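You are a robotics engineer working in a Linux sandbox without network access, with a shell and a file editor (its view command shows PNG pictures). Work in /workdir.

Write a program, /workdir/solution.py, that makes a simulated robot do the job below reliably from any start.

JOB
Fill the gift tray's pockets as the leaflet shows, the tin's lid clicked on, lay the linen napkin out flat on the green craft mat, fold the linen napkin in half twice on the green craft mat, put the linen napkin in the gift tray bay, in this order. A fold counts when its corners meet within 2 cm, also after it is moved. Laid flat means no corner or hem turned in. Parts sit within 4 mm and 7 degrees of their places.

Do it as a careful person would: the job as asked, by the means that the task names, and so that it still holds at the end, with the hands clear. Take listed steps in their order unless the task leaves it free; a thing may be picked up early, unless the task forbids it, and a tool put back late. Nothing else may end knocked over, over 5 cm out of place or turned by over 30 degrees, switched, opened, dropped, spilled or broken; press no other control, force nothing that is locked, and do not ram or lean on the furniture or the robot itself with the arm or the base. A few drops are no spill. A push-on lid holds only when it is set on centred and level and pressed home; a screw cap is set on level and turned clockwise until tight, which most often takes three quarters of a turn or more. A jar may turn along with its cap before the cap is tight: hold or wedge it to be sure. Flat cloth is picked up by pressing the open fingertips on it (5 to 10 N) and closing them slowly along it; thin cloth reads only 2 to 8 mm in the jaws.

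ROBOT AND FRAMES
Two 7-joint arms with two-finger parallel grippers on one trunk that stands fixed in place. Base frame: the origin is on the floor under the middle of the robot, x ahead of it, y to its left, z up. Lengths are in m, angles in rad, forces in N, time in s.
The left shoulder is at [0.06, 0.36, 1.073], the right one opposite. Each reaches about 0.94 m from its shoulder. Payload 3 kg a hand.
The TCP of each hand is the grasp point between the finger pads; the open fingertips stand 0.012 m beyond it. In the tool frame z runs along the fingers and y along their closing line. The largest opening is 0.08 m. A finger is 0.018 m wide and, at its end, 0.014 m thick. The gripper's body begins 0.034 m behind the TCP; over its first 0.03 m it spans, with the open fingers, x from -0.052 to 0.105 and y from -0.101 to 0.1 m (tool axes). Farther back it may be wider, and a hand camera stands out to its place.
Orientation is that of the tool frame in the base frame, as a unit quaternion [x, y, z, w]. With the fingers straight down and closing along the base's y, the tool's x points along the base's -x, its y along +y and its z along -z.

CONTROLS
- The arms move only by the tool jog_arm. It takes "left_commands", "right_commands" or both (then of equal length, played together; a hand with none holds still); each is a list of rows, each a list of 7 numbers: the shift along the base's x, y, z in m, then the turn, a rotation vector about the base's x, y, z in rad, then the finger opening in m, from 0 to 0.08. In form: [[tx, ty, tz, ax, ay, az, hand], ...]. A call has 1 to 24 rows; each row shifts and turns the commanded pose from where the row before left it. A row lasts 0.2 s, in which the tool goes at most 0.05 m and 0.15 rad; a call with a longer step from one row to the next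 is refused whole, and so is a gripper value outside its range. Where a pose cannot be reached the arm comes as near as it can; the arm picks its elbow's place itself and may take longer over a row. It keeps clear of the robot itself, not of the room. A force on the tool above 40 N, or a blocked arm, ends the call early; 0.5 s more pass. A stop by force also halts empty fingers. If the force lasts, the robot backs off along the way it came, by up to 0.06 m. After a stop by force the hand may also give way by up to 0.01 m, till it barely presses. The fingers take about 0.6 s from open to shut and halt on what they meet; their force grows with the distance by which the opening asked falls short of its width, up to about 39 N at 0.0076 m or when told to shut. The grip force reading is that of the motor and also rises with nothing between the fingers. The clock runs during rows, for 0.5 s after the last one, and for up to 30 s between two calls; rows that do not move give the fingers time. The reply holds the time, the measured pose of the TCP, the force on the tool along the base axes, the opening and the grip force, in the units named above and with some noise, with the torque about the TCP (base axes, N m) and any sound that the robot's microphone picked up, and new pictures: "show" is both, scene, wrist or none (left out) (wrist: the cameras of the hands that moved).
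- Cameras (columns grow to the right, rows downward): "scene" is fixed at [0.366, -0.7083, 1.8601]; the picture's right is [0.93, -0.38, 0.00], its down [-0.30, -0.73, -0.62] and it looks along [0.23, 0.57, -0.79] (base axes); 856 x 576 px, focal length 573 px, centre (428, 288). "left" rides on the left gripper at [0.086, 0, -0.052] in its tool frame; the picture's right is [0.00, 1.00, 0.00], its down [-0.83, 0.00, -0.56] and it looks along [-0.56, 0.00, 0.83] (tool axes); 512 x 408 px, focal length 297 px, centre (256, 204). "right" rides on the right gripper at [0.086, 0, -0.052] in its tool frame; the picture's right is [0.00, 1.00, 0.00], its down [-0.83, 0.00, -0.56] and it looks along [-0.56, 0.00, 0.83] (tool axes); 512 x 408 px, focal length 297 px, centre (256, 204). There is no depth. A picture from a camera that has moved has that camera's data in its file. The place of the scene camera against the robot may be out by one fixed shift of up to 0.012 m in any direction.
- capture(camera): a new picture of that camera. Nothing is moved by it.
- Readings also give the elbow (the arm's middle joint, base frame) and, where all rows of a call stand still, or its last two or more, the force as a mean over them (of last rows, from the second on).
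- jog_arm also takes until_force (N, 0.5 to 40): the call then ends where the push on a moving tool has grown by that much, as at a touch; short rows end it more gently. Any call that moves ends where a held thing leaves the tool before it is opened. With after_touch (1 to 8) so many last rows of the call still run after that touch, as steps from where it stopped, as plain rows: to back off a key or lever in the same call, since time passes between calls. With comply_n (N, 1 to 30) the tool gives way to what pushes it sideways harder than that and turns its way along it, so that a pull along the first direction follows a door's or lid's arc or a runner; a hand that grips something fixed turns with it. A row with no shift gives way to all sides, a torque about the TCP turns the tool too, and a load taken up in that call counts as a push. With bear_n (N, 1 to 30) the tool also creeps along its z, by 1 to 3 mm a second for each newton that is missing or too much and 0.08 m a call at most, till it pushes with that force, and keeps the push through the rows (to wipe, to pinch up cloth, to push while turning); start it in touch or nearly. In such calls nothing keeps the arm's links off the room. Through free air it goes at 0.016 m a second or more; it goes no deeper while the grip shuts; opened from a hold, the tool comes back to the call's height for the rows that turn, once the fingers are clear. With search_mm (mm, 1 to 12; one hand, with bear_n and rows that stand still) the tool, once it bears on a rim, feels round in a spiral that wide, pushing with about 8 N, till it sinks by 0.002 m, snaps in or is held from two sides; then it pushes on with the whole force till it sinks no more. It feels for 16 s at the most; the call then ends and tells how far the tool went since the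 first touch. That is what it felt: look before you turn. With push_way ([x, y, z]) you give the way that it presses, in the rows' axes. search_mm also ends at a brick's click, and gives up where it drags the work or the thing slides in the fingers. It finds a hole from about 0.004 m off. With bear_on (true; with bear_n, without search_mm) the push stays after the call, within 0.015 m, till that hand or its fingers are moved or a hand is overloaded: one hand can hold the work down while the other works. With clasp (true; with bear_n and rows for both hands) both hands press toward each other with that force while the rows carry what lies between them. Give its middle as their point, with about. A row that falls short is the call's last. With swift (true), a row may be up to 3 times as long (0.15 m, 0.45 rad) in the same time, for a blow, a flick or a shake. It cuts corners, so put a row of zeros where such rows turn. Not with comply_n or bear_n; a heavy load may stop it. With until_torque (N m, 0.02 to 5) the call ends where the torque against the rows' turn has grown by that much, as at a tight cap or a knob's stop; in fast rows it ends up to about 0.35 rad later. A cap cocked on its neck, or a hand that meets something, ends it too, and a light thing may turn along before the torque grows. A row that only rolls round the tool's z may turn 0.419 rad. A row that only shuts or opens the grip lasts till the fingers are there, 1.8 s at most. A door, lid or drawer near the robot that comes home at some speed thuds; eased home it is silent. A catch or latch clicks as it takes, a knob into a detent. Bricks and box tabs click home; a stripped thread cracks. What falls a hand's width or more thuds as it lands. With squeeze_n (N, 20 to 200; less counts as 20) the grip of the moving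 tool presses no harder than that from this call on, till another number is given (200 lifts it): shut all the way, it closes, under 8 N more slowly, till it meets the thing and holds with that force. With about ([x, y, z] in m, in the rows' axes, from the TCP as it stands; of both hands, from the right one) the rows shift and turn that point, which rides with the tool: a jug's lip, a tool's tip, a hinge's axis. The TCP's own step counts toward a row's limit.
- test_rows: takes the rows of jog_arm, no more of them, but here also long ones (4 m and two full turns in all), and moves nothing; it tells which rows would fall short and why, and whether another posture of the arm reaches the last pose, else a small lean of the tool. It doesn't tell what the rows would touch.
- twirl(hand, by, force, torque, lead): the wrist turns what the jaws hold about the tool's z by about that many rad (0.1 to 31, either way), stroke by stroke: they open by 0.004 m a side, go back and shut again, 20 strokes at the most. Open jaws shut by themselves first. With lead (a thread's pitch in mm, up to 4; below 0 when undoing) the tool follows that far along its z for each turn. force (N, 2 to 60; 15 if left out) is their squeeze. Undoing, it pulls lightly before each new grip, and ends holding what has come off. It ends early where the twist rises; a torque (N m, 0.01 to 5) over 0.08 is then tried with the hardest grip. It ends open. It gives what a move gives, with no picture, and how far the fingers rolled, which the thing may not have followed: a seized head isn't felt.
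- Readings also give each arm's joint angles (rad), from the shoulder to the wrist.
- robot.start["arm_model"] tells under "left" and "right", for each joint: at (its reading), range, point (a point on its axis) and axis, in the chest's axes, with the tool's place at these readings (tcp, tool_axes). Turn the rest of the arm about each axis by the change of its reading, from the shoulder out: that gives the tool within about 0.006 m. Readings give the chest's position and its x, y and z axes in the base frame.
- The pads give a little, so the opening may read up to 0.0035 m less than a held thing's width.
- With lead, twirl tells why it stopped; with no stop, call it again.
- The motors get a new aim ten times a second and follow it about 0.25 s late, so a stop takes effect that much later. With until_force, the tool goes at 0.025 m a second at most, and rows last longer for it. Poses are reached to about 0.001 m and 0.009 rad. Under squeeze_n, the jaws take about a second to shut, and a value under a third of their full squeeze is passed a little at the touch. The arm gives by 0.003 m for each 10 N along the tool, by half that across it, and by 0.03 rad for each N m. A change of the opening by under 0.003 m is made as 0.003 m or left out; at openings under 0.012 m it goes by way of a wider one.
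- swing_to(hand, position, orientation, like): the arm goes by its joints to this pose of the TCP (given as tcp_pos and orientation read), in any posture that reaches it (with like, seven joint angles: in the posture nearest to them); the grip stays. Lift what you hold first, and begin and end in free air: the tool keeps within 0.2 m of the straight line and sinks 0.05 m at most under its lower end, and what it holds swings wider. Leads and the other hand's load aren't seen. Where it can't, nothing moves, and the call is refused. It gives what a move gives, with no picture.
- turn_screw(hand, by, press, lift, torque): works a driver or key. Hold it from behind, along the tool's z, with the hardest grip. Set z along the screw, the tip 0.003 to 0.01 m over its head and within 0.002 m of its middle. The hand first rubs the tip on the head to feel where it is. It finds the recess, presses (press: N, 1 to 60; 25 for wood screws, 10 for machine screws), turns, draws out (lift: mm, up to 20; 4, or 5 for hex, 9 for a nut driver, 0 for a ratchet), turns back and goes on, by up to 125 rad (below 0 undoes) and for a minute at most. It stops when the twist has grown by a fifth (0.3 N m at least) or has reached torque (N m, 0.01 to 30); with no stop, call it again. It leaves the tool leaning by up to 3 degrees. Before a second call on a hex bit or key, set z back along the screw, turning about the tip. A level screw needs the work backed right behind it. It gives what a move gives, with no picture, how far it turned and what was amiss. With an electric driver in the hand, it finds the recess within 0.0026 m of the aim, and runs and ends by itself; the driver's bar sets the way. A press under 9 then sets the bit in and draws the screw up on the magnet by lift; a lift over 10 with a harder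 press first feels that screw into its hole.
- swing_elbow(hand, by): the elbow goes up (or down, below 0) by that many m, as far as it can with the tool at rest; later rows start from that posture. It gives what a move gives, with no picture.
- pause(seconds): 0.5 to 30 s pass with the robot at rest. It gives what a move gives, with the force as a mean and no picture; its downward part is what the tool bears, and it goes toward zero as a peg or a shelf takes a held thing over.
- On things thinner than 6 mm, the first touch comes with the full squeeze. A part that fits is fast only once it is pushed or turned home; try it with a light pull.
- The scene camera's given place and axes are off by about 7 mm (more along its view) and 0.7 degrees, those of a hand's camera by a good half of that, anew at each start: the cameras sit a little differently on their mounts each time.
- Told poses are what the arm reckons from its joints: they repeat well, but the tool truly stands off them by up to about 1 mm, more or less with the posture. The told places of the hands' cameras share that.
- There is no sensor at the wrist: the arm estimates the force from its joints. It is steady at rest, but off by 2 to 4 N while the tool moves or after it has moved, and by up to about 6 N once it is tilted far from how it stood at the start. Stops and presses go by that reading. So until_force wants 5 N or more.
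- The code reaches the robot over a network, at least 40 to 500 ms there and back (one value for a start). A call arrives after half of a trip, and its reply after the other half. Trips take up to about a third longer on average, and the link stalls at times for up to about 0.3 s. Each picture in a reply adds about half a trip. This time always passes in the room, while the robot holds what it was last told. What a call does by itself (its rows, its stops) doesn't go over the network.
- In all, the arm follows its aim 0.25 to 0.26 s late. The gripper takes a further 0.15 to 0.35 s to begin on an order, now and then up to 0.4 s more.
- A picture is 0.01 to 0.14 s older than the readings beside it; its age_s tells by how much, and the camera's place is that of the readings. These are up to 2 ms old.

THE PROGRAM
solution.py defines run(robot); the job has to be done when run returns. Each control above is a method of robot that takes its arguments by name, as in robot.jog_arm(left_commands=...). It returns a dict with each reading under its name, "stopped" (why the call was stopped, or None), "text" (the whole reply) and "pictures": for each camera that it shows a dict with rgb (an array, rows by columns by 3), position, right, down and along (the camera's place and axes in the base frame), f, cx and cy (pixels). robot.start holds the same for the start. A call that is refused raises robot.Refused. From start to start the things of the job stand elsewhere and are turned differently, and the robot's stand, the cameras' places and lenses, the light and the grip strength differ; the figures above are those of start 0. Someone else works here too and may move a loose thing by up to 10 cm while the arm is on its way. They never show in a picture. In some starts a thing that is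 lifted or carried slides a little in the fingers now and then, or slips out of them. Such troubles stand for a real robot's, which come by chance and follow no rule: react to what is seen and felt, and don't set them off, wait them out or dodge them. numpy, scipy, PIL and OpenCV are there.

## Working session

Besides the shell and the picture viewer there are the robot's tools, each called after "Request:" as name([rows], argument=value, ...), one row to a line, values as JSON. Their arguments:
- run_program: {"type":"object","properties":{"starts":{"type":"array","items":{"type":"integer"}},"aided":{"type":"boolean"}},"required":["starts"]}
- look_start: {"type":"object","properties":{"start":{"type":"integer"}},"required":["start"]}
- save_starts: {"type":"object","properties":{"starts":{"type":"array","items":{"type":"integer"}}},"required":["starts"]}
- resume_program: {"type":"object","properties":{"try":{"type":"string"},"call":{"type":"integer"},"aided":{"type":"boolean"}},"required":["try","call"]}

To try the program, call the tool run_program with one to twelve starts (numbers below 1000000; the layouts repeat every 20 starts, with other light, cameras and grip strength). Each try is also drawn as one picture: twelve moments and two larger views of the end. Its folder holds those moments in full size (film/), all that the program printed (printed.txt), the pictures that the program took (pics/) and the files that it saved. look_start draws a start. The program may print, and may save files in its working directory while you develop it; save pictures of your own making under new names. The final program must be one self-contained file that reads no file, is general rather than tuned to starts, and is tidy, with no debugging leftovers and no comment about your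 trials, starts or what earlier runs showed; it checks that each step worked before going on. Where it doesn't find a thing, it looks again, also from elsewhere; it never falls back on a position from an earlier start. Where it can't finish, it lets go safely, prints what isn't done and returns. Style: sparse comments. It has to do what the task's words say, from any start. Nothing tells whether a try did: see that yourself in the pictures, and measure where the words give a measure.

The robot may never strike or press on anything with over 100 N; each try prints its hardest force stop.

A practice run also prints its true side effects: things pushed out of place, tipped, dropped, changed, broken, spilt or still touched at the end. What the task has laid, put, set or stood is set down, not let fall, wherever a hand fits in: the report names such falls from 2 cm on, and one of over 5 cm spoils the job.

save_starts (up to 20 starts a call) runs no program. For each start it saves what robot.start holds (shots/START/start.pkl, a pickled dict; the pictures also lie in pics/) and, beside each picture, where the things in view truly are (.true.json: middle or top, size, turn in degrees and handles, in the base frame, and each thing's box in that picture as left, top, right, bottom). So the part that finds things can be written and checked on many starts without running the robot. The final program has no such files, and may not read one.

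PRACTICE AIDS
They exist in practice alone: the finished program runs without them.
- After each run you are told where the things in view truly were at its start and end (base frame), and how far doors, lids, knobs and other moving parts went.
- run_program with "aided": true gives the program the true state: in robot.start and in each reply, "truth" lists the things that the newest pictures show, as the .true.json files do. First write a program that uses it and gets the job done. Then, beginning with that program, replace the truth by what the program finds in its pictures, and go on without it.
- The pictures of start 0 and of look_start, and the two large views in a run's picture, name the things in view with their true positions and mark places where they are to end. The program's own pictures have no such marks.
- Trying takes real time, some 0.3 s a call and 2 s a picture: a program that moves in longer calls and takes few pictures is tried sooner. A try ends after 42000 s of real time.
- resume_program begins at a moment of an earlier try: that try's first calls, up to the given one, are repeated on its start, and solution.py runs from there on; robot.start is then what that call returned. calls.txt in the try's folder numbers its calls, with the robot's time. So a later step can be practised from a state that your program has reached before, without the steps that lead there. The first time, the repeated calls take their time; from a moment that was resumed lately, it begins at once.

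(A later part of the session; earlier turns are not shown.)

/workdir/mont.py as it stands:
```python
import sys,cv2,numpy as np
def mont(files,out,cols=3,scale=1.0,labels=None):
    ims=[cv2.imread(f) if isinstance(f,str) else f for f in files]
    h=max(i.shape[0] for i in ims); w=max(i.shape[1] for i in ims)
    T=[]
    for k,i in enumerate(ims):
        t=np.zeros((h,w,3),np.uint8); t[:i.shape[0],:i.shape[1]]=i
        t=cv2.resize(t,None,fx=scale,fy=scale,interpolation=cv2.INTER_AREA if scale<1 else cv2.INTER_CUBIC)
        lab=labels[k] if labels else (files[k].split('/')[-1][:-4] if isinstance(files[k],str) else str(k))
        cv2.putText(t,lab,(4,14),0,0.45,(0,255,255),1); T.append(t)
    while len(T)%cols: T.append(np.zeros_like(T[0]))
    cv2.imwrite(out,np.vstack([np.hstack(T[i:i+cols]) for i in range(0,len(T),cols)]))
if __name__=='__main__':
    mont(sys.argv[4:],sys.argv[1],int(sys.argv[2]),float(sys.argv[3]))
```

```bash
cd /workdir; cat src/dbg.py src/x3.py; cat tools.py; cat runs/005_start5/log.txt; ls runs/005_start5
```

```text
# ---------------------------------------------------------------- development only
import time, json, traceback
np.set_printoptions(precision=4, suppress=True, linewidth=200)
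_T0 = time.time()
_LOG = open('log.txt', 'w')
_PICS = open('pics.jsonl', 'w')
TRUTH = {}
TAG = ['']
def log(*a):
    print(*a, file=_LOG); _LOG.flush()
def tag(s):
    TAG[0] = s; log('##', s)
def _truth(reply):
    for t in reply.get('truth', []) or []:
        TRUTH[t['name']] = t
def dbg_init(rig):
    _truth(rig.robot.start); rig.ncall = 0
    if 'left_tcp_pos' not in rig.state:
        rig.call('pause', seconds=0.5)
    for h in HANDS:
        rig.grip[h] = 0.0 if rig.state[h + '_finger_force'] > 3 else min(OPEN, rig.width(h))
def dbg_call(rig, control, arguments, reply):
    rig.ncall += 1
    _truth(reply)
    for c, p in (reply.get('pictures') or {}).items():
        n = [t for t in reply.get('truth', []) or [] if t['name'] == 'linen napkin']
        print(json.dumps(dict(call=rig.ncall, cam=c, tag=TAG[0], truth=reply.get('truth'), mount=list(rig.mount.get(c, np.zeros(6))),
              state={k: v for k, v in rig.state.items() if k.startswith(c + '_')})), file=_PICS); _PICS.flush()
        log(f'{rig.ncall} pic {c}', *([n[0]['own_corners'], n[0]['lies_open'], n[0]['top_z']] if n else []))
    if 't' in reply:
        hs = [h for h in HANDS if h + '_commands' in arguments or arguments.get('hand') == h] or HANDS
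        opts = {k: v for k, v in arguments.items() if not k.endswith('_commands')}
        extra = [l for l in reply['text'].splitlines() if not l.startswith(('t:', 'left_', 'right_', 'chest', 'left joints allow', 'right joints allow'))]
        log(f"{rig.ncall} t{reply['t']:.1f} w{time.time() - _T0:.0f} {control[:3]}", opts or '',
            *[f"{h[0].upper()} {reply[h + '_tcp_pos']} F{reply[h + '_contact_force']} g{reply[h + '_grip_width']} {reply[h + '_finger_force']}N q{[round(x, 2) for x in reply[h + '_joint angles']]}" for h in hs], *extra)
def own(rig=None):
    return np.array(TRUTH['linen napkin']['own_corners'])
KEYS={0: [0.5045, 0.2239, 1.0019, 0.4455, -0.7401, 1.0078], 1: [0.4825, 0.0552, 1.001, 0.4407, -0.2865, 1.0281], 2: [0.5672, 0.1374, 1.0884, 0.4096, -0.3438, 1.0205], 3: [0.5424, 0.433, 1.0233, 0.4055, -0.0625, 1.0859], 4: [0.6522, 0.1412, 1.0043, 0.4503, -0.3028, 1.0163], 5: [0.5143, 0.1981, 1.0829, 0.4838, -0.2006, 1.0265], 6: [0.608, 0.1616, 1.0622, 0.5004, -0.2942, 0.9942], 7: [0.4968, 0.1637, 1.0355, 0.5921, -0.22, 1.0062], 8: [0.6512, 0.2378, 1.0629, 0.5819, -0.2793, 0.9965], 9: [0.6437, 0.1803, 1.0487, 0.4988, -0.2137, 0.9944], 10: [0.4718, 0.2329, 0.9857, 0.5518, -0.1617, 1.0091], 11: [0.4782, 0.2186, 1.0223, 0.5694, -0.2033, 0.9887], 12: [0.5613, 0.2581, 1.0586, 0.5896, -0.2763, 1.0504], 13: [0.5546, 0.3562, 0.9852, 0.6297, -0.1465, 0.9944], 14: [0.568, 0.2035, 1.0897, 0.6045, -0.2814, 0.995], 15: [0.6053, 0.1941, 1.0828, 0.4809, -0.2229, 1.0728], 16: [0.6344, 0.2862, 1.0479, 0.4961, -0.2771, 1.0092], 17: [0.5786, 0.2273, 1.0855, 0.5713, -0.245, 1.069], 18: [0.602, 0.3055, 1.054, 0.5494, -0.2562, 1.0914], 19: [0.4819, 0.0565, 1.0174, 0.5727, -0.3296, 1.0744]}
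def which(robot):
    v = np.array(robot.start['left_tcp_pos'] + robot.start['right_tcp_pos'])
    return min(KEYS, key=lambda k: np.abs(v - KEYS[k]).sum())

MAT = 0.742
deg = np.radians
def redness(rgb):
    f = np.log(cv2.GaussianBlur(rgb.astype(np.float32), (0, 0), 0.8) + 4)
    return f[..., 0] - f[..., 1], f[..., 1] - f[..., 2]
def tipdir(view, tip, r=0.045):
    ch = Chart(tip, r, 0.001); a, b = redness(view.rgb)
    m = (ch.draw(view, a, MAT + 0.002) > 0.33) & (norm(ch.xy - tip[:2], axis=-1) < r)
    if m.sum() < 50: return None
    d = (ch.xy[m] - tip[:2]).mean(0); log('tipdir', np.degrees(bearing(d)), 'angle', m.sum() * 1e-6 / (np.pi * r * r) * 360)
    return unit(d)
def best_yaw(rig, hand, xy, yaw, period=np.pi):
    c = [yaw + k * period for k in range(-4, 5)]
    return min(c, key=lambda y: abs(y - radial(hand, xy)) + 10 * (wrist_room(hand, xy, y) < 0.3))
def pinch_pose(hand, xy, yaw, floor):
    for lean in sorted(np.arange(-24, 25, 2), key=abs):
        l = deg(lean); z = floor + TIPS * np.cos(l) + 0.007 * abs(np.sin(l))
        p = at(xy - heading(yaw) * 0.008 * np.sin(l), z)
        if 0.25 < stretch(hand, p, upright(yaw, l)) < 0.70: return p, l
    return at(xy, floor + TIPS), 0.0
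def close(rig, hands, g, n=4):
    rows = [[0, 0, 0.0002 * (-1) ** i, 0, 0, 0, max(0.013, g * (1 - (i + 1) / (n + 1)))] for i in range(n)] + [[0, 0, 0.0002 * (-1) ** i, 0, 0, 0, 0] for i in range(4)]
    for h in hands: rig.grip[h] = 0.0
    if rig.play({h: rows for h in hands}): rig.travel({**{h: () for h in hands}, 'rows': 2})
def pinch(rig, hand, xy, yaw, g, floor=MAT, press=0.001, above=0.06):
    p, lean = pinch_pose(hand, xy, yaw, floor)
    rig.travel(*rig.route(hand, p + UP * above, yaw, lean, g), {hand: (p + UP * 0.012,)}, {hand: (p - UP * press,), 'pace': 0.007})
    close(rig, [hand], g)
def overview(rig, xy, h=0.45, hand='left'):
    yaw = np.clip(radial(hand, xy), -0.5, 0.5) if hand == 'left' else radial(hand, xy)
    lean = deg(-20); cam = at(xy - heading(yaw) * h * 0.17, MAT + h)
    rig.travel(*rig.route(hand, viewpoint(cam, yaw, lean), yaw, lean, OPEN)); return rig.look(hand)
def hold(hand, p, yaw, grip=None):
    return (np.asarray(p), reaching(hand, p, yaw), grip)
def chain(rig, k, V):
    m = np.array(TRUTH['green craft mat']['top'])[:2]; nap = np.array(TRUTH['linen napkin']['centre'])[:2]
    tag('S1')
    P = nap + V['P']
    C = np.array([max(m[0] - 0.19, 0.40), m[1] - 0.22]); C[0] = min(C[0], 0.50)
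    out = heading(max(radial('right', C), deg(55)))
    rig.travel(*rig.route('right', at(C - out * 0.3, 0.98), radial('right', C), deg(30)))
    pinch(rig, 'left', P, 0.0, V['gP'], BENCH, above=0.09)
    top = at(C + out * 0.02, MAT + 0.52)
    rig.travel({'left': hold('left', at(P + [-0.02, 0.03], 1.1), 0)}, {'left': hold('left', top, 0)}, {'rows': 3})
    rig.look('right'); rig.look('left')
    c = own(); iC = c[:, 2].argmin(); h = rig.pos('left')[2] - c[iC, 2]; log('h', h, 'iC', iC)
    tag('S2')
    p0 = at(C - out * 0.02, MAT + h + 0.01); p1 = p0 + at(out * 0.22, -0.19)
    rig.travel({'left': hold('left', p0, 0)}, {'left': hold('left', p1, 0), 'pace': 0.035})
    yaw = radial('right', C)
    rig.travel(*rig.route('right', at(C - out * 0.02, 0.90), yaw, deg(5)))
    v = rig.look('right'); tip = own()[iC]; d = tipdir(v, tip)
    d = out if d is None else d
    yR = best_yaw(rig, 'right', tip, bearing(d)); fR = wrap(yR - bearing(d))
    pinch(rig, 'right', tip[:2] + d * V['in'], yR, V['g']); rig.look('right')
    tag('S3')
    span = h - 0.04
    yr = min(m[1] - 0.27, 0.17); xs = min(m[0] + 0.13, 0.70)
    R0 = at([xs, yr], 1.08); L0 = R0 + [0, span, 0]
    yd = deg(45) + fR
    rig.travel({'right': (rig.pos('right') + UP * 0.08,), 'left': (rig.pos('left') + UP * 0.04,)},
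               {'right': hold('right', R0, yd), 'left': hold('left', L0, 0)}, {'rows': 2})
    rig.look('right'); c = own(); iD = c[:, 2].argmin(); h2 = 1.08 - c[iD, 2]; log('h2', h2, 'iD', iD)
    tag('S4')
    sh = np.array([-0.30, 0, -0.27])
    rig.travel({'right': hold('right', R0 + sh, yd), 'left': hold('left', L0 + sh, 0), 'pace': 0.035})
    rig.go('left', grip=0.04); rig.go('left', rig.pos('left') + [0.0, 0.05, 0.1])
    v = overview(rig, np.array([xs - 0.1, yr + span / 2 + 0.06]), 0.36)
    tip = own()[iD]; d = tipdir(v, tip)
    d = heading(np.pi) if d is None else d
    want = deg(-45)
    yL = min([bearing(d) + j * np.pi for j in range(-3, 4)], key=lambda y: abs(y - radial('left', tip)) + 10 * (wrist_room('left', tip, y) < 0.3))
    fL = wrap(yL - bearing(d))
    pinch(rig, 'left', tip[:2] + d * V['in'], yL, V['g']); rig.look('left')
    tag('S5')
    W = 0.33 - 2 * V['in'] * 0.707 - 0.004
    xn = np.clip(0.66 - 0.3, m[0] - 0.24, m[0] - 0.1); yr = m[1] - 0.26
    yl = want + fL if abs(fL) < 1 else -np.pi + want
    log('flips', fR, fL, yl)
    R0 = at([xn + 0.33, yr], MAT + 0.35); L0 = R0 + [0, W, 0]
    mid = (rig.pos('left') + rig.pos('right')) / 2
    rig.travel({'right': (rig.pos('right') + UP * 0.1,), 'left': (rig.pos('left') + UP * 0.15,)})
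    y0 = rig.yaw('left'); n = 3
    pl, pr = rig.pos('left'), rig.pos('right')
    rig.travel(*[{'right': hold('right', pr + t * (R0 - pr), yd), 'left': hold('left', pl + t * (L0 - [0, 0.02, 0] - pl), y0 + t * (yl - y0))} for t in np.arange(1, n + 1) / n],
               {'left': hold('left', L0, yl), 'pace': 0.01}, {'rows': 3})
    rig.look('left'); rig.look('right')
    tag('S6')
    R1 = at([xn, yr], MAT + 0.018); L1 = R1 + [0, W, 0]
    rig.travel(*[{'right': hold('right', R0 + t * (R1 - R0), yd), 'left': hold('left', L0 + t * (L1 - L0), yl), 'pace': 0.035} for t in (0.33, 0.66, 1)])
    rig.look('left')
    rig.travel({'left': (None, None, 0.045), 'right': (None, None, 0.045), 'rows': 3}, {'left': (L1 + [0, 0, 0.08],), 'right': (R1 + [0, 0, 0.08],)})
    rig.travel(*rig.route('right', [0.38, -0.2, 0.97], 0.3))
    tag('flat'); overview(rig, np.array([xn + 0.15, yr + 0.15]))
    print('corners', own().tolist(), TRUTH['linen napkin']['lies_open'])
VAR = {
 5: dict(P=[-0.05, 0.07], gP=0.06), 12: dict(P=[0, 0], gP=0.06), 7: dict(P=[-0.03, 0.04], gP=0.05), 6: dict(P=[0.0, 0.07], gP=0.05),
 1: dict(P=[-0.075, 0.065], gP=0.04), 2: dict(P=[-0.01, 0.09], gP=0.04), 19: dict(P=[0.02, 0.04], gP=0.06), 9: dict(P=[-0.05, 0.07], gP=0.05),
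 14: dict(P=[-0.02, 0.09], gP=0.05), 4: dict(P=[-0.04, 0.05], gP=0.04), 11: dict(P=[-0.05, 0.07], gP=0.06), 16: dict(P=[0.0, 0.07], gP=0.06)}
def run(robot):
    rig = Rig(robot); k = which(robot)
    V = dict(VAR[k]); V['in'] = 0.02 if k % 2 else 0.027; V['g'] = 0.03 if k % 2 else 0.04
    try: chain(rig, k, V)
    except Exception: log(traceback.format_exc()); print(traceback.format_exc()[-300:])
import json,glob,os,sys,pickle,cv2,numpy as np
from mont import mont
np.set_printoptions(precision=4,suppress=True,linewidth=200)
def loadpic(png):
    p=json.load(open(png[:-4]+'.json')); p['rgb']=cv2.imread(png)[:,:,::-1].copy(); p['file']=png; return p
def pics(run):
    files=sorted([f for f in glob.glob(run+'/pics/*.png') if not os.path.basename(f).startswith('000_')],key=lambda f:int(os.path.basename(f).split('_')[0]))
    meta=[json.loads(l) for l in open(run+'/pics.jsonl')] if os.path.exists(run+'/pics.jsonl') else []
    files=files[len(files)-len(meta):] if meta else files
    return [dict(m,file=f) for f,m in zip(files,meta)]
def load(mods):
    g={}
    src=''.join(open(f'/workdir/src/{m}.py').read() for m in mods)
    g.update(log=lambda *a:None,tag=lambda s:None,dump=lambda *a,**k:None)
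    exec(compile(src,'src','exec'),g); return g
def sheet(runs,tags,out,cols=None,scale=0.5,cams=('left','right')):
    F=[];L=[]
    for r in runs:
        for p in pics(r):
            if p['cam'] in cams and (tags is None or any(p['tag']==t or (t.endswith('*') and p['tag'].startswith(t[:-1])) for t in tags)):
                F.append(p['file']);L.append(f"{r.split('start')[-1]} {p['tag']} #{p['call']}{p['cam'][0]}")
    mont(F,out,cols or 6,scale,L)
if __name__=='__main__':
    runs=sorted(sum([glob.glob('runs/'+x) for x in sys.argv[1].split(',')],[]),key=lambda r:(r.split('_')[0],int(''.join(c for c in r.split('start')[-1].split('_')[0] if c.isdigit()) or 0)))
    sheet(runs,None if sys.argv[2]=='all' else sys.argv[2].split(','),'v/a.png',int(sys.argv[3]),float(sys.argv[4]))
## S1
1 t3.0 w8 jog  R [0.2493, -0.0777, 0.9818] F[0.2, -1.1, 1.2] g0.0799 0.1N q[0.1, -1.38, 1.2, 3.04, 1.57, 1.08, -0.89] right hand out of reach, approached as far as the arm can: row 8 (row 8: joint 4 at its end (1 is at the shoulder); short by 0.01 m and 0.035 rad)
2 t5.8 w26 jog  L [0.5765, 0.0547, 0.7539] F[0.0, 1.1, 7.1] g0.0599 0.1N q[0.39, 0.69, 0.13, 1.98, -0.17, 0.47, 0.65]
3 t10.2 w88 jog  L [0.5769, 0.0541, 0.7542] F[0.3, -0.7, 7.5] g0.0022 37.7N q[0.39, 0.69, 0.13, 1.98, -0.17, 0.48, 0.65]
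4 t14.4 w133 jog  L [0.4106, 0.1972, 1.2619] F[-0.7, -1.0, -1.0] g0.0022 38.0N q[0.27, -0.53, 0.12, 2.09, 0.06, 1.57, 0.37]
5 pic right [[0.438, 0.195, 0.963], [0.465, 0.133, 0.914], [0.381, 0.208, 1.071], [0.418, 0.242, 1.229]] 0.14 1.274
6 pic left [[0.446, 0.208, 0.964], [0.462, 0.161, 0.912], [0.393, 0.202, 1.07], [0.418, 0.243, 1.229]] 0.13 1.274
h 0.3499 iC 1
## S2
7 t18.2 w188 jog  L [0.5065, 0.3503, 0.912] F[-1.0, -2.0, -0.5] g0.0022 38.1N q[0.09, -0.02, -0.07, 2.57, 0.0, 0.59, 0.02]
8 t20.3 w210 jog  R [0.3992, 0.1592, 0.9024] F[0.4, 0.0, -0.2] g0.0799 0.2N q[-1.0, -1.22, 1.71, 1.9, 1.31, 1.28, -0.69]
9 pic right [[0.463, 0.26, 0.743], [0.481, 0.122, 0.743], [0.473, 0.377, 0.743], [0.517, 0.393, 0.88]] 0.23 0.926
tipdir 133.6774655640409 angle 84.99581316409841
10 t24.2 w259 jog  R [0.4769, 0.1319, 0.7555] F[0.5, 0.1, 2.1] g0.0297 0.4N q[-1.33, -1.33, 2.0, 1.7, 1.35, 1.1, -2.08]
11 t32.9 w367 jog  R [0.4766, 0.1323, 0.7557] F[-0.1, 0.2, 0.5] g0.0016 0.2N q[-1.32, -1.35, 1.99, 1.7, 1.37, 1.12, -2.09]
12 pic right [[0.462, 0.261, 0.743], [0.488, 0.128, 0.743], [0.473, 0.378, 0.743], [0.517, 0.392, 0.88]] 0.23 0.926
## S3
13 t37.0 w402 jog  L [0.6644, 0.4403, 1.0802] F[-1.2, 0.5, -0.8] g0.0022 37.9N q[-0.0, 0.18, -0.14, 1.81, 0.03, 1.15, -0.15] R [0.6742, 0.1257, 1.0819] F[-0.5, -0.3, -0.6] g0.0 29.6N q[-1.89, -1.17, 1.69, 0.94, 1.23, 1.57, -0.44]
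14 pic right [[0.695, 0.429, 0.785], [0.71, 0.354, 0.743], [0.63, 0.485, 0.899], [0.671, 0.488, 1.05]] 0.15 1.092
h2 0.3370000000000001 iD 1
## S4
15 t40.6 w430 jog  L [0.3643, 0.4407, 0.8107] F[-1.6, -1.2, -1.6] g0.0022 38.1N q[-0.06, 0.05, -0.19, 2.84, 0.03, 0.46, -0.28] R [0.3741, 0.1258, 0.812] F[1.1, -0.7, 0.9] g0.0 29.1N q[-0.98, -1.32, 1.82, 1.98, 1.42, 1.26, -0.5]
16 t42.0 w444 jog  L [0.3646, 0.4406, 0.8108] F[-1.6, -1.1, -1.5] g0.0402 0.0N q[-0.06, 0.05, -0.19, 2.84, 0.03, 0.46, -0.28]
17 t43.4 w449 jog  L [0.364, 0.4916, 0.9104] F[1.8, 0.0, -0.2] g0.0402 0.0N q[-0.15, -0.26, -0.26, 2.79, -0.13, 0.82, -0.3]
18 t46.0 w456 jog  L [0.5664, 0.3462, 1.0242] F[-0.2, -0.6, -0.6] g0.0799 0.0N q[0.06, 0.13, -0.04, 1.98, 0.0, 1.38, -0.0]
19 pic left [[0.609, 0.462, 0.746], [0.698, 0.412, 0.759], [0.481, 0.395, 0.743], [0.33, 0.481, 0.749]] 0.36 0.788
tipdir 172.80615440672463 angle 96.9359706725037
20 t49.0 w467 jog  L [0.6783, 0.4162, 0.7557] F[0.7, 0.8, 5.5] g0.0297 0.0N q[-0.03, 0.72, -0.06, 1.9, 0.08, 0.52, -0.27]
21 t57.6 w524 jog  L [0.6786, 0.4157, 0.7558] F[0.5, -0.8, 5.0] g0.0014 1.3N q[-0.03, 0.72, -0.06, 1.9, 0.07, 0.51, -0.27]
22 pic left [[0.609, 0.462, 0.746], [0.7, 0.418, 0.742], [0.481, 0.395, 0.743], [0.33, 0.481, 0.749]] 0.36 0.788
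## S5
flips 0.0 -3.141592653589793 -3.9269908169872414
23 t60.2 w541 jog  L [0.6785, 0.4157, 0.9049] F[0.9, -0.1, -0.7] g0.0008 0.1N q[-0.01, 0.42, -0.08, 1.94, 0.04, 0.78, -0.25] R [0.3835, 0.121, 0.9146] F[0.2, 0.8, -1.5] g0.0 28.9N q[-0.94, -1.23, 1.64, 1.99, 1.26, 1.39, -0.49]
24 t65.7 w556 jog  L [0.6882, 0.4181, 1.0698] F[-0.4, -0.6, -1.5] g0.0008 0.0N q[-0.42, 0.27, 0.36, 1.74, -0.1, 1.15, -3.54] R [0.6663, 0.1334, 1.0751] F[0.9, -0.7, -0.3] g0.0 29.0N q[-1.82, -1.15, 1.72, 1.04, 1.2, 1.49, -0.45]
25 t68.4 w562 jog  L [0.6896, 0.4387, 1.091] F[-0.3, -0.8, -0.3] g0.0008 0.0N q[-1.17, 0.68, 1.36, 1.65, -0.67, 1.37, -3.64] R [0.6998, 0.1358, 1.0947] F[0.4, -0.2, 0.2] g0.0 30.5N q[-1.9, -1.16, 1.73, 0.95, 1.24, 1.41, -0.45]
26 pic left [[0.609, 0.462, 0.745], [0.702, 0.42, 0.743], [0.481, 0.395, 0.743], [0.33, 0.481, 0.749]] 0.36 0.789
27 pic right [[0.609, 0.462, 0.745], [0.702, 0.42, 0.743], [0.481, 0.395, 0.743], [0.33, 0.481, 0.749]] 0.36 0.789
## S6
28 t72.8 w580 jog  L [0.3602, 0.4383, 0.7593] F[1.5, 1.2, 6.9] g0.0008 0.2N q[-1.67, 0.72, 1.07, 2.72, -1.3, 0.71, -3.31] R [0.3701, 0.1355, 0.7626] F[0.4, 0.6, -1.3] g0.0 29.1N q[-1.02, -1.35, 1.93, 1.93, 1.45, 1.18, -0.48]
29 pic left [[0.594, 0.455, 0.745], [0.689, 0.421, 0.743], [0.469, 0.395, 0.743], [0.336, 0.492, 0.749]] 0.37 0.786
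30 t77.0 w614 jog  L [0.3601, 0.4382, 0.8392] F[2.1, -0.2, 0.3] g0.0451 0.1N q[-2.06, 0.68, 1.55, 2.81, -1.02, 0.86, -3.47] R [0.3703, 0.136, 0.8425] F[0.1, 0.6, -0.8] g0.0451 0.2N q[-0.97, -1.25, 1.79, 1.97, 1.33, 1.27, -0.47]
31 t79.3 w624 jog  R [0.3892, -0.2045, 0.972] F[-0.3, 1.3, -0.6] g0.0451 0.0N q[-0.82, -1.18, 1.23, 2.67, 1.08, 1.38, -0.63]
## flat
32 t85.6 w643 jog  L [0.4823, 0.3091, 1.0827] F[-1.1, 0.9, -0.7] g0.0799 0.0N q[-2.18, 0.29, 2.41, 2.23, -0.28, 1.43, -0.22]
33 t86.9 w646 jog  L [0.4972, 0.2928, 1.1136] F[0.9, -1.1, -0.2] g0.0799 0.1N q[-2.16, 0.18, 2.37, 2.05, -0.1, 1.57, 0.1]
34 pic left [[0.595, 0.455, 0.743], [0.692, 0.418, 0.743], [0.475, 0.399, 0.743], [0.347, 0.504, 0.749]] 0.37 0.784
calls.txt
film
film.png
log.txt
pics
pics.jsonl
printed.txt
solution.py
```

```bash
cd /workdir; for s in 5 12 7 6 1 2 19 9 14 4 11 16; do echo == $s; grep -E "^(##|tipdir|h |h2 )|jog" runs/005_start$s/log.txt | sed -E 's/ q\[[^]]*\]//g; s/ w[0-9]+ jog//' | awk '/## S2/,/## S6/' | grep -vE "^##" | cut -c1-170 | sed -n '3,6p;11,14p'; done
```

```text
== 5
tipdir 133.6774655640409 angle 84.99581316409841
10 t24.2  R [0.4769, 0.1319, 0.7555] F[0.5, 0.1, 2.1] g0.0297 0.4N
11 t32.9  R [0.4766, 0.1323, 0.7557] F[-0.1, 0.2, 0.5] g0.0016 0.2N
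13 t37.0  L [0.6644, 0.4403, 1.0802] F[-1.2, 0.5, -0.8] g0.0022 37.9N R [0.6742, 0.1257, 1.0819] F[-0.5, -0.3, -0.6] g0.0 29.6N
18 t46.0  L [0.5664, 0.3462, 1.0242] F[-0.2, -0.6, -0.6] g0.0799 0.0N
tipdir 172.80615440672463 angle 96.9359706725037
20 t49.0  L [0.6783, 0.4162, 0.7557] F[0.7, 0.8, 5.5] g0.0297 0.0N
21 t57.6  L [0.6786, 0.4157, 0.7558] F[0.5, -0.8, 5.0] g0.0014 1.3N
== 12
tipdir 72.54448570310824 angle 153.12827591348224
10 t27.4  R [0.4088, 0.1652, 0.8955] F[-0.2, -0.7, -1.2] g0.04 0.1N right hand out of reach, approached as far as the arm can: row 1 (row 1: the arm would meet the other 
11 t30.2  R [0.4093, 0.1655, 0.8956] F[-0.6, -1.1, -1.5] g0.0 24.1N stops so far: 1, the hardest at 40 N
13 t35.4  L [0.6642, 0.2687, 1.0794] F[-1.5, -1.7, 2.0] g0.0039 5.4N R [0.6654, 0.1295, 1.0789] F[0.4, -1.0, -0.2] g0.0 24.2N stops so far: 1, the hardest at 40 N
18 t43.5  L [0.5657, 0.2582, 1.0228] F[0.7, -1.5, 0.6] g0.0799 0.0N stops so far: 1, the hardest at 40 N
tipdir -153.86722839746474 angle 217.18637211971352
20 t46.3  L [0.4761, 0.2484, 0.7559] F[-2.3, -1.2, 14.2] g0.0401 1.3N stops so far: 1, the hardest at 40 N
21 t49.0  L [0.4768, 0.2484, 0.7562] F[-1.1, -2.6, 13.3] g0.0019 30.9N stops so far: 1, the hardest at 40 N
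== 7
tipdir 141.30785778798452 angle 359.33649373636814
10 t29.2  R [0.4277, 0.1748, 0.8794] F[-0.1, -1.3, 0.8] g0.0304 0.1N right hand out of reach, approached as far as the arm can: row 3 (row 3: the arm would meet the other
11 t32.3  R [0.4277, 0.1747, 0.8793] F[0.1, -0.1, -0.4] g0.0 23.0N
13 t34.6  L [0.5046, 0.3488, 0.8287] F[2.3, 0.1, -1.4] g0.0023 32.6N R [0.4282, 0.1748, 0.9074] F[-0.4, -1.3, -1.0] g0.0 23.4N right hand out of reach, approached as far 
18 t43.5  L [0.568, 0.2934, 1.0249] F[0.2, 1.9, 0.3] g0.08 0.1N
tipdir 79.16280674904749 angle 86.29734692093879
20 t49.0  L [0.4809, 0.1833, 0.7559] F[1.2, 1.5, 10.4] g0.0297 0.1N
21 t58.1  L [0.4811, 0.1834, 0.7561] F[2.0, -0.5, 7.8] g0.0024 5.0N
== 6
tipdir 23.9762894552041 angle 80.69509292410409
10 t31.5  R [0.3547, 0.1108, 0.7559] F[0.2, 0.1, 8.0] g0.04 0.1N
11 t40.4  R [0.3549, 0.1109, 0.7559] F[1.1, 1.9, 8.3] g0.0021 27.0N
13 t43.8  L [0.6643, 0.3366, 1.0804] F[0.1, 0.8, -0.9] g0.0023 26.9N R [0.6653, 0.0808, 1.0804] F[0.0, 1.9, 1.7] g0.0018 26.8N
18 t52.0  L [0.5656, 0.2688, 1.0242] F[1.2, 0.4, 1.1] g0.08 0.0N
tipdir 167.37289279413073 angle 108.93271660511947
20 t54.6  L [0.5552, 0.2493, 0.7554] F[0.8, -0.8, 4.1] g0.04 0.1N
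21 t59.2  L [0.5552, 0.2492, 0.7555] F[-0.6, -0.7, 5.0] g0.0016 26.9N
== 1
tipdir 76.15439177722786 angle 161.16383215136636
10 t23.2  R [0.3542, 0.1293, 0.7563] F[-0.6, -1.0, 8.9] g0.0296 0.4N
11 t31.5  R [0.3537, 0.1297, 0.7564] F[-0.8, 0.5, 8.3] g0.0012 2.1N
13 t35.7  L [0.665, 0.4307, 1.0799] F[-2.6, -1.2, 1.2] g0.0016 37.9N R [0.6644, 0.0299, 1.0805] F[-0.1, 1.1, 1.5] g0.0008 0.1N
18 t46.0  L [0.566, 0.2915, 1.0242] F[-0.5, 1.8, 3.4] g0.0796 0.2N
tipdir 80.59367891950627 angle 173.7830507502971
20 t50.8  L [0.5246, 0.3754, 0.7569] F[-2.5, 2.1, 9.1] g0.03 0.2N
21 t54.2  L [0.5257, 0.3751, 0.7574] F[-0.2, 1.4, 10.6] g0.002 38.1N
== 2
tipdir -30.836819315457763 angle 206.83069048920083
10 t22.9  R [0.3656, 0.1122, 0.8259] F[-1.0, 0.1, 0.7] g0.04 0.0N right hand out of reach, approached as far as the arm can: row 11 (row 11: the arm would meet the other 
11 t25.4  R [0.3656, 0.1121, 0.826] F[-0.9, 0.2, 0.8] g0.0 26.2N
13 t31.1  L [0.6649, 0.3271, 1.0798] F[-1.7, -0.8, -0.4] g0.0019 34.0N R [0.6645, 0.0299, 1.0795] F[0.1, 0.5, 0.6] g0.0 26.1N
18 t39.8  L [0.5669, 0.2377, 1.0246] F[-1.9, -0.5, 1.4] g0.08 0.0N
tipdir 5.436845609346294e-14 angle 359.56284743320987
20 t42.5  L [0.5739, 0.3236, 0.7571] F[-0.5, 0.8, 8.3] g0.04 0.0N
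21 t51.0  L [0.5748, 0.3231, 0.757] F[1.0, -0.6, 7.9] g0.0026 7.7N
== 19
tipdir 32.66666143691772 angle 108.1970670903836
10 t29.9  R [0.3898, 0.099, 0.8526] F[-0.3, 0.5, 2.9] g0.0302 0.0N right hand out of reach, approached as far as the arm can: row 2 (row 2: the arm would meet the other a
11 t32.9  R [0.3898, 0.099, 0.8526] F[-0.3, 0.5, 2.7] g0.0 23.7N
13 t38.2  L [0.665, 0.212, 1.0803] F[1.1, -1.9, -0.3] g0.0025 33.8N R [0.6649, 0.0298, 1.0807] F[0.8, -0.3, 1.6] g0.0 23.9N
18 t47.5  L [0.5665, 0.1798, 1.0238] F[0.0, -0.3, 0.9] g0.0799 0.0N
tipdir 175.269783628975 angle 218.20496375550164
20 t51.6  L [0.4682, 0.1926, 0.7575] F[0.9, -1.7, 12.1] g0.0295 0.1N
21 t59.9  L [0.4681, 0.1927, 0.7576] F[-0.4, -1.8, 13.0] g0.005 6.7N
== 9
tipdir 138.77025662865034 angle 226.7498158112799
10 t33.6  R [0.4711, 0.108, 0.7567] F[-1.5, -0.2, 9.2] g0.0302 0.1N
11 t37.4  R [0.4714, 0.1083, 0.7567] F[-2.2, -1.1, 9.2] g0.0017 41.8N
13 t41.1  L [0.6684, 0.3752, 1.0577] F[-0.1, -5.1, -2.2] g0.0022 5.9N R [0.6452, 0.0889, 1.0239] F[0.0, 5.4, 0.8] g0.0017 42.0N right hand out of reach, approached as far
18 t47.9  L [0.6009, 0.2967, 1.0246] F[0.3, -0.6, 0.4] g0.08 0.0N
tipdir -102.4673955136334 angle 67.22704796201658
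20 t51.7  L [0.6204, 0.2555, 0.9446] F[0.0, -0.9, 1.2] g0.0303 0.1N left hand out of reach, approached as far as the arm can: row 5 (row 5: the arm would meet the other a
21 t54.5  L [0.6207, 0.2559, 0.9449] F[-0.1, -1.0, 1.2] g0.0 30.1N
== 14
tipdir 68.31249560228149 angle 118.1566297514231
10 t21.0  R [0.4344, 0.1699, 0.7562] F[-1.8, -2.1, 9.0] g0.04 0.1N
11 t25.7  R [0.4337, 0.1708, 0.7563] F[-0.4, -0.2, 7.5] g0.0 22.1N
13 t28.9  L [0.7, 0.429, 1.0791] F[-0.9, -1.0, 0.3] g0.0027 8.4N R [0.712, 0.1256, 1.0795] F[-0.3, -0.1, -0.8] g0.0 20.9N
18 t37.2  L [0.6013, 0.34, 1.0228] F[-0.9, -2.7, 0.7] g0.0798 0.0N
tipdir 152.43517144529133 angle 222.50568399549596
20 t39.8  L [0.6159, 0.4083, 0.7565] F[-3.5, -1.5, 11.8] g0.0398 0.0N
21 t44.8  L [0.6154, 0.4087, 0.7565] F[0.0, -0.9, 9.8] g0.0 21.3N
== 4
tipdir 121.8831159710734 angle 105.99011854617598
10 t22.6  R [0.5256, 0.0446, 0.7556] F[0.5, -1.3, 8.9] g0.04 0.2N
11 t25.9  R [0.5254, 0.0455, 0.7556] F[0.6, 0.5, 7.8] g0.002 23.2N
13 t29.5  L [0.6998, 0.3069, 1.0786] F[0.5, -1.7, -0.5] g0.002 23.1N R [0.7005, 0.0301, 1.0791] F[1.3, 1.4, 0.6] g0.0016 23.2N
18 t36.7  L [0.6019, 0.2272, 1.0228] F[1.3, -1.1, -1.0] g0.08 0.1N
tipdir 132.4177889747754 angle 349.9428153174331
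20 t38.9  L [0.4834, 0.1583, 0.8653] F[1.1, -0.3, -1.0] g0.04 0.1N left hand out of reach, approached as far as the arm can: row 5 (row 5: the arm would meet the other ar
21 t42.1  L [0.4837, 0.1583, 0.8654] F[1.2, -0.5, -1.0] g0.0 17.7N
== 11
tipdir 22.87832312190019 angle 280.22587669015667
10 t31.8  R [0.4656, 0.1862, 0.8709] F[-1.2, -0.8, -0.9] g0.0298 0.0N right hand out of reach, approached as far as the arm can: row 2 (row 2: the arm would meet the othe
11 t34.8  R [0.4656, 0.1861, 0.871] F[-0.3, 0.3, -1.9] g0.0 18.6N
13 t39.7  L [0.6992, 0.4512, 1.0793] F[0.8, 0.9, -1.7] g0.0022 23.4N R [0.7001, 0.1289, 1.0799] F[0.8, 1.0, 0.1] g0.0 18.1N
18 t48.8  L [0.6012, 0.3508, 1.0235] F[0.3, 1.5, 0.3] g0.08 0.0N
tipdir -147.9095193658808 angle 105.87694169775506
20 t52.0  L [0.705, 0.4865, 0.7554] F[0.5, -0.1, 6.3] g0.0301 0.2N
21 t60.1  L [0.7055, 0.487, 0.7554] F[-0.7, 0.0, 6.2] g0.0015 1.4N
== 16
tipdir 51.206368013088024 angle 77.41296431989788
10 t25.6  R [0.435, 0.1821, 0.8541] F[1.5, 1.1, -0.1] g0.0399 0.0N right hand out of reach, approached as far as the arm can: row 2 (row 2: the arm would meet the other a
11 t28.8  R [0.435, 0.1821, 0.8542] F[1.5, 1.0, -0.1] g0.0 33.3N
13 t32.0  L [0.7002, 0.3769, 1.0794] F[-0.3, 0.0, 1.1] g0.003 43.4N R [0.7002, 0.1298, 1.08] F[3.1, -1.7, 0.1] g0.0 33.2N
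18 t39.2  L [0.6019, 0.3122, 1.0238] F[2.9, 0.4, 2.2] g0.0799 0.2N
tipdir 85.276667701468 angle 354.01718186058565
20 t43.0  L [0.5532, 0.3669, 0.7572] F[-0.4, 0.1, 8.0] g0.0399 0.0N
21 t45.4  L [0.555, 0.3669, 0.7575] F[-0.8, 0.4, 2.4] g0.0158 0.3N stopped in row 3 (left hand): the held thing left the tool; the commanded pose is now the measured one
```

```bash
cd /workdir; python3 tools.py '005_*' S2 6 0.6
```

```text
(no output)
```

View /workdir/v/a.png

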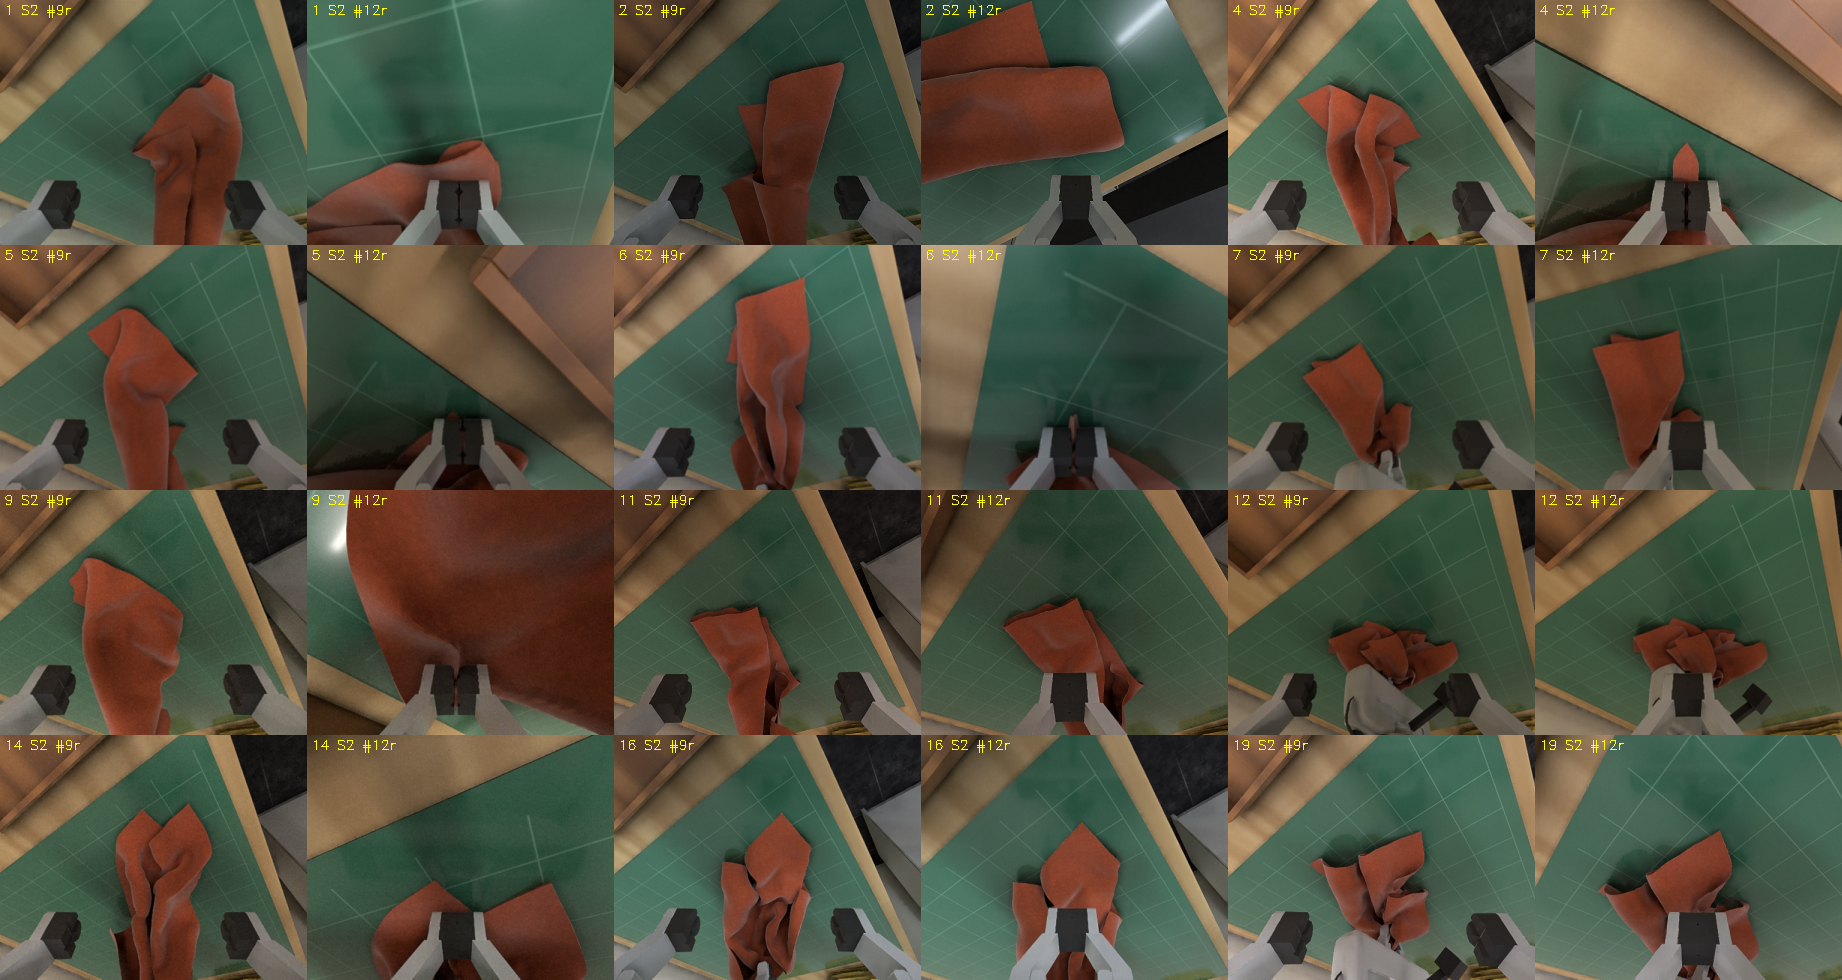

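```bash
cd /workdir; python3 tools.py '005_start6,005_start4' all 6 0.6; cp v/a.png v/b.png; python3 tools.py '004_*' all 12 0.3; grep -E "pic|##" runs/005_start6/log.txt | cut -c1-150; sed -n 1,200p src/x2.py | head -60
```

```text
## S1
5 pic right [[0.364, 0.137, 0.962], [0.446, 0.117, 0.98], [0.489, 0.103, 1.199], [0.406, 0.179, 1.138]] 0.12 1.275
6 pic left [[0.338, 0.149, 0.965], [0.429, 0.152, 0.976], [0.492, 0.111, 1.194], [0.405, 0.184, 1.139]] 0.12 1.275
## S2
9 pic right [[0.33, 0.099, 0.744], [0.467, 0.132, 0.743], [0.589, 0.316, 0.766], [0.504, 0.323, 0.743]] 0.27 0.87
12 pic right [[0.331, 0.101, 0.754], [0.467, 0.132, 0.743], [0.589, 0.315, 0.766], [0.504, 0.323, 0.743]] 0.25 0.87
## S3
14 pic right [[0.647, 0.062, 1.078], [0.669, 0.234, 0.813], [0.747, 0.348, 0.992], [0.637, 0.351, 0.948]] 0.16 1.092
## S4
19 pic left [[0.347, 0.063, 0.808], [0.582, 0.242, 0.743], [0.454, 0.289, 0.757], [0.391, 0.347, 0.743]] 0.5 0.808
22 pic left [[0.347, 0.063, 0.808], [0.584, 0.251, 0.743], [0.467, 0.286, 0.757], [0.392, 0.347, 0.744]] 0.5 0.808
## S5
26 pic left [[0.672, 0.073, 1.087], [0.698, 0.339, 1.075], [0.738, 0.258, 0.834], [0.717, 0.104, 0.8]] 0.11 1.092
27 pic right [[0.672, 0.072, 1.087], [0.698, 0.339, 1.075], [0.727, 0.264, 0.831], [0.723, 0.117, 0.8]] 0.12 1.092
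## S6
29 pic left [[0.34, 0.073, 0.759], [0.369, 0.341, 0.756], [0.626, 0.283, 0.743], [0.615, 0.079, 0.747]] 0.64 0.764
## flat
34 pic left [[0.356, 0.067, 0.755], [0.367, 0.329, 0.77], [0.626, 0.283, 0.743], [0.615, 0.079, 0.747]] 0.64 0.77
def survey(b,T):
    bay=np.array(T['gift tray bay']['top']); c=bay+[0,-0.145,0]
    def view(cam,R):
        b.go('right',cam_pose(cam,R),R); b.cap('right')
    b.path([{'left':([0.45,0.45,1.1],ori(0,20)),'right':(cam_pose([0.48,-0.22,1.28],ori(0,30)),ori(0,30))}]); b.cap('right'); b.cap('left')
    T.update(b.T())
    view([c[0]+0.02,c[1],1.0],ori(0,34))
    view([c[0],c[1]-0.03,0.95],ori(80,25))
    view([c[0],c[1]+0.03,0.95],ori(-60,25))
    for n in ('votive cup','candle tin','tin lid','votive candle','matchbox','sealed scent vial'):
        p=np.array(T[n]['centre'])
        b.go('right',[p[0],p[1],0.86],ori(0)); b.cap('right')
def dab(b,h,p,R,g,z=0.7515,n=4):
    b.path([{h:([p[0],p[1],0.82],R,g)},{h:([p[0],p[1],0.765],)},{h:([p[0],p[1],z],),'v':0.008},{'n':2}])
    b.cap(h)
    b.grip[h]=0.0
    b.rows({h:[[0]*6+[max(0,g*(1-(i+1)/n)) if g*(1-(i+1)/n)>0.012 else 0] for i in range(n)]})
    b.cap(h)
def cloth(b,T,k):
    m=np.array(T['green craft mat']['top']); c=np.array(b.nap()['own_corners'])
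    g={5:0.05,12:0.035,7:0.05,6:0.035,1:0.07,2:0.05}[k]
    b.path([{'right':([c[0][0]-0.1,c[0][1]-0.2,0.98],ori(0))}])
    dab(b,'left',c[3]+[0.022,0,0],ori(0),g)
    b.path([{'left':(c[3]+[0.02,0.0,0.06],)},{'left':(c[3]+[0.0,0.08,0.08],ori(-60))}])
    b.cap('left')
    b.go('right',[c[0][0],c[0][1],0.86],ori(0)); b.cap('right')
    c=np.array(b.nap()['own_corners'])
    if k in(5,12,1): dab(b,'right',c[0]+[0.012,0.015,0],ori(0),g)
    else: dab(b,'right',c[0]+[0.008,0.02,0],ori(70),g)
    pl,pr=b.pose('left')[0],b.pose('right')[0]
    y0=m[1]-0.25; xn=m[0]-0.23
    b.path([{'left':([pl[0],pl[1]+0.03,1.0],ori(0)),'right':([pr[0],pr[1],1.0],ori(0))},
            {'left':([xn+0.34,y0+0.27,1.17],),'right':([xn+0.34,y0,1.17],)}])
    b.cap('left'); b.cap('right'); b.cap('scene')
    b.path([{'left':([xn+0.34,y0+0.36,1.17],),'v':0.01}],until_force=5)
    b.cap('left'); b.cap('scene')
    w=b.pose('left')[0][1]-0.01
    b.path([{'left':([xn+0.34,w,1.10],),'right':([xn+0.34,y0,1.10],)},
            {'left':([xn+0.04,w,0.79],),'right':([xn+0.04,y0,0.79],),'v':0.03},
            {'left':([xn,w,0.76],),'right':([xn,y0,0.76],),'v':0.02}])
    b.cap('scene'); b.cap('left')
    b.path([{'left':(None,None,0.04),'right':(None,None,0.04)},
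            {'left':([xn-0.02,w,0.85],),'right':([xn-0.02,y0,0.85],)},
            {'left':(cam_pose([xn+0.2,y0+0.17,1.2],ori(0,34)),ori(0,34),0.08),'right':([0.35,-0.25,0.95],)}])
    b.cap('left'); b.cap('scene')
def run(robot):
    b=Bot(robot); T=b.T(); k=which(robot); print('layout',k)
    if k in (5,12,7,6,1,2): cloth(b,T,k)
    else: survey(b,T)Traceback (most recent call last):
  File "/workdir/tools.py", line 25, in <module>
    sheet(runs,None if sys.argv[2]=='all' else sys.argv[2].split(','),'v/a.png',int(sys.argv[3]),float(sys.argv[4]))
    ~~~~~^^^^^^^^^^^^^^^^^^^^^^^^^^^^^^^^^^^^^^^^^^^^^^^^^^^^^^^^^^^^^^^^^^^^^^^^^^^^^^^^^^^^^^^^^^^^^^^^^^^^^^^^^^^
  File "/workdir/tools.py", line 22, in sheet
    mont(F,out,cols or 6,scale,L)
    ~~~~^^^^^^^^^^^^^^^^^^^^^^^^^
  File "/workdir/mont.py", line 4, in mont
    h=max(i.shape[0] for i in ims); w=max(i.shape[1] for i in ims)
ValueError: max() iterable argument is empty
```

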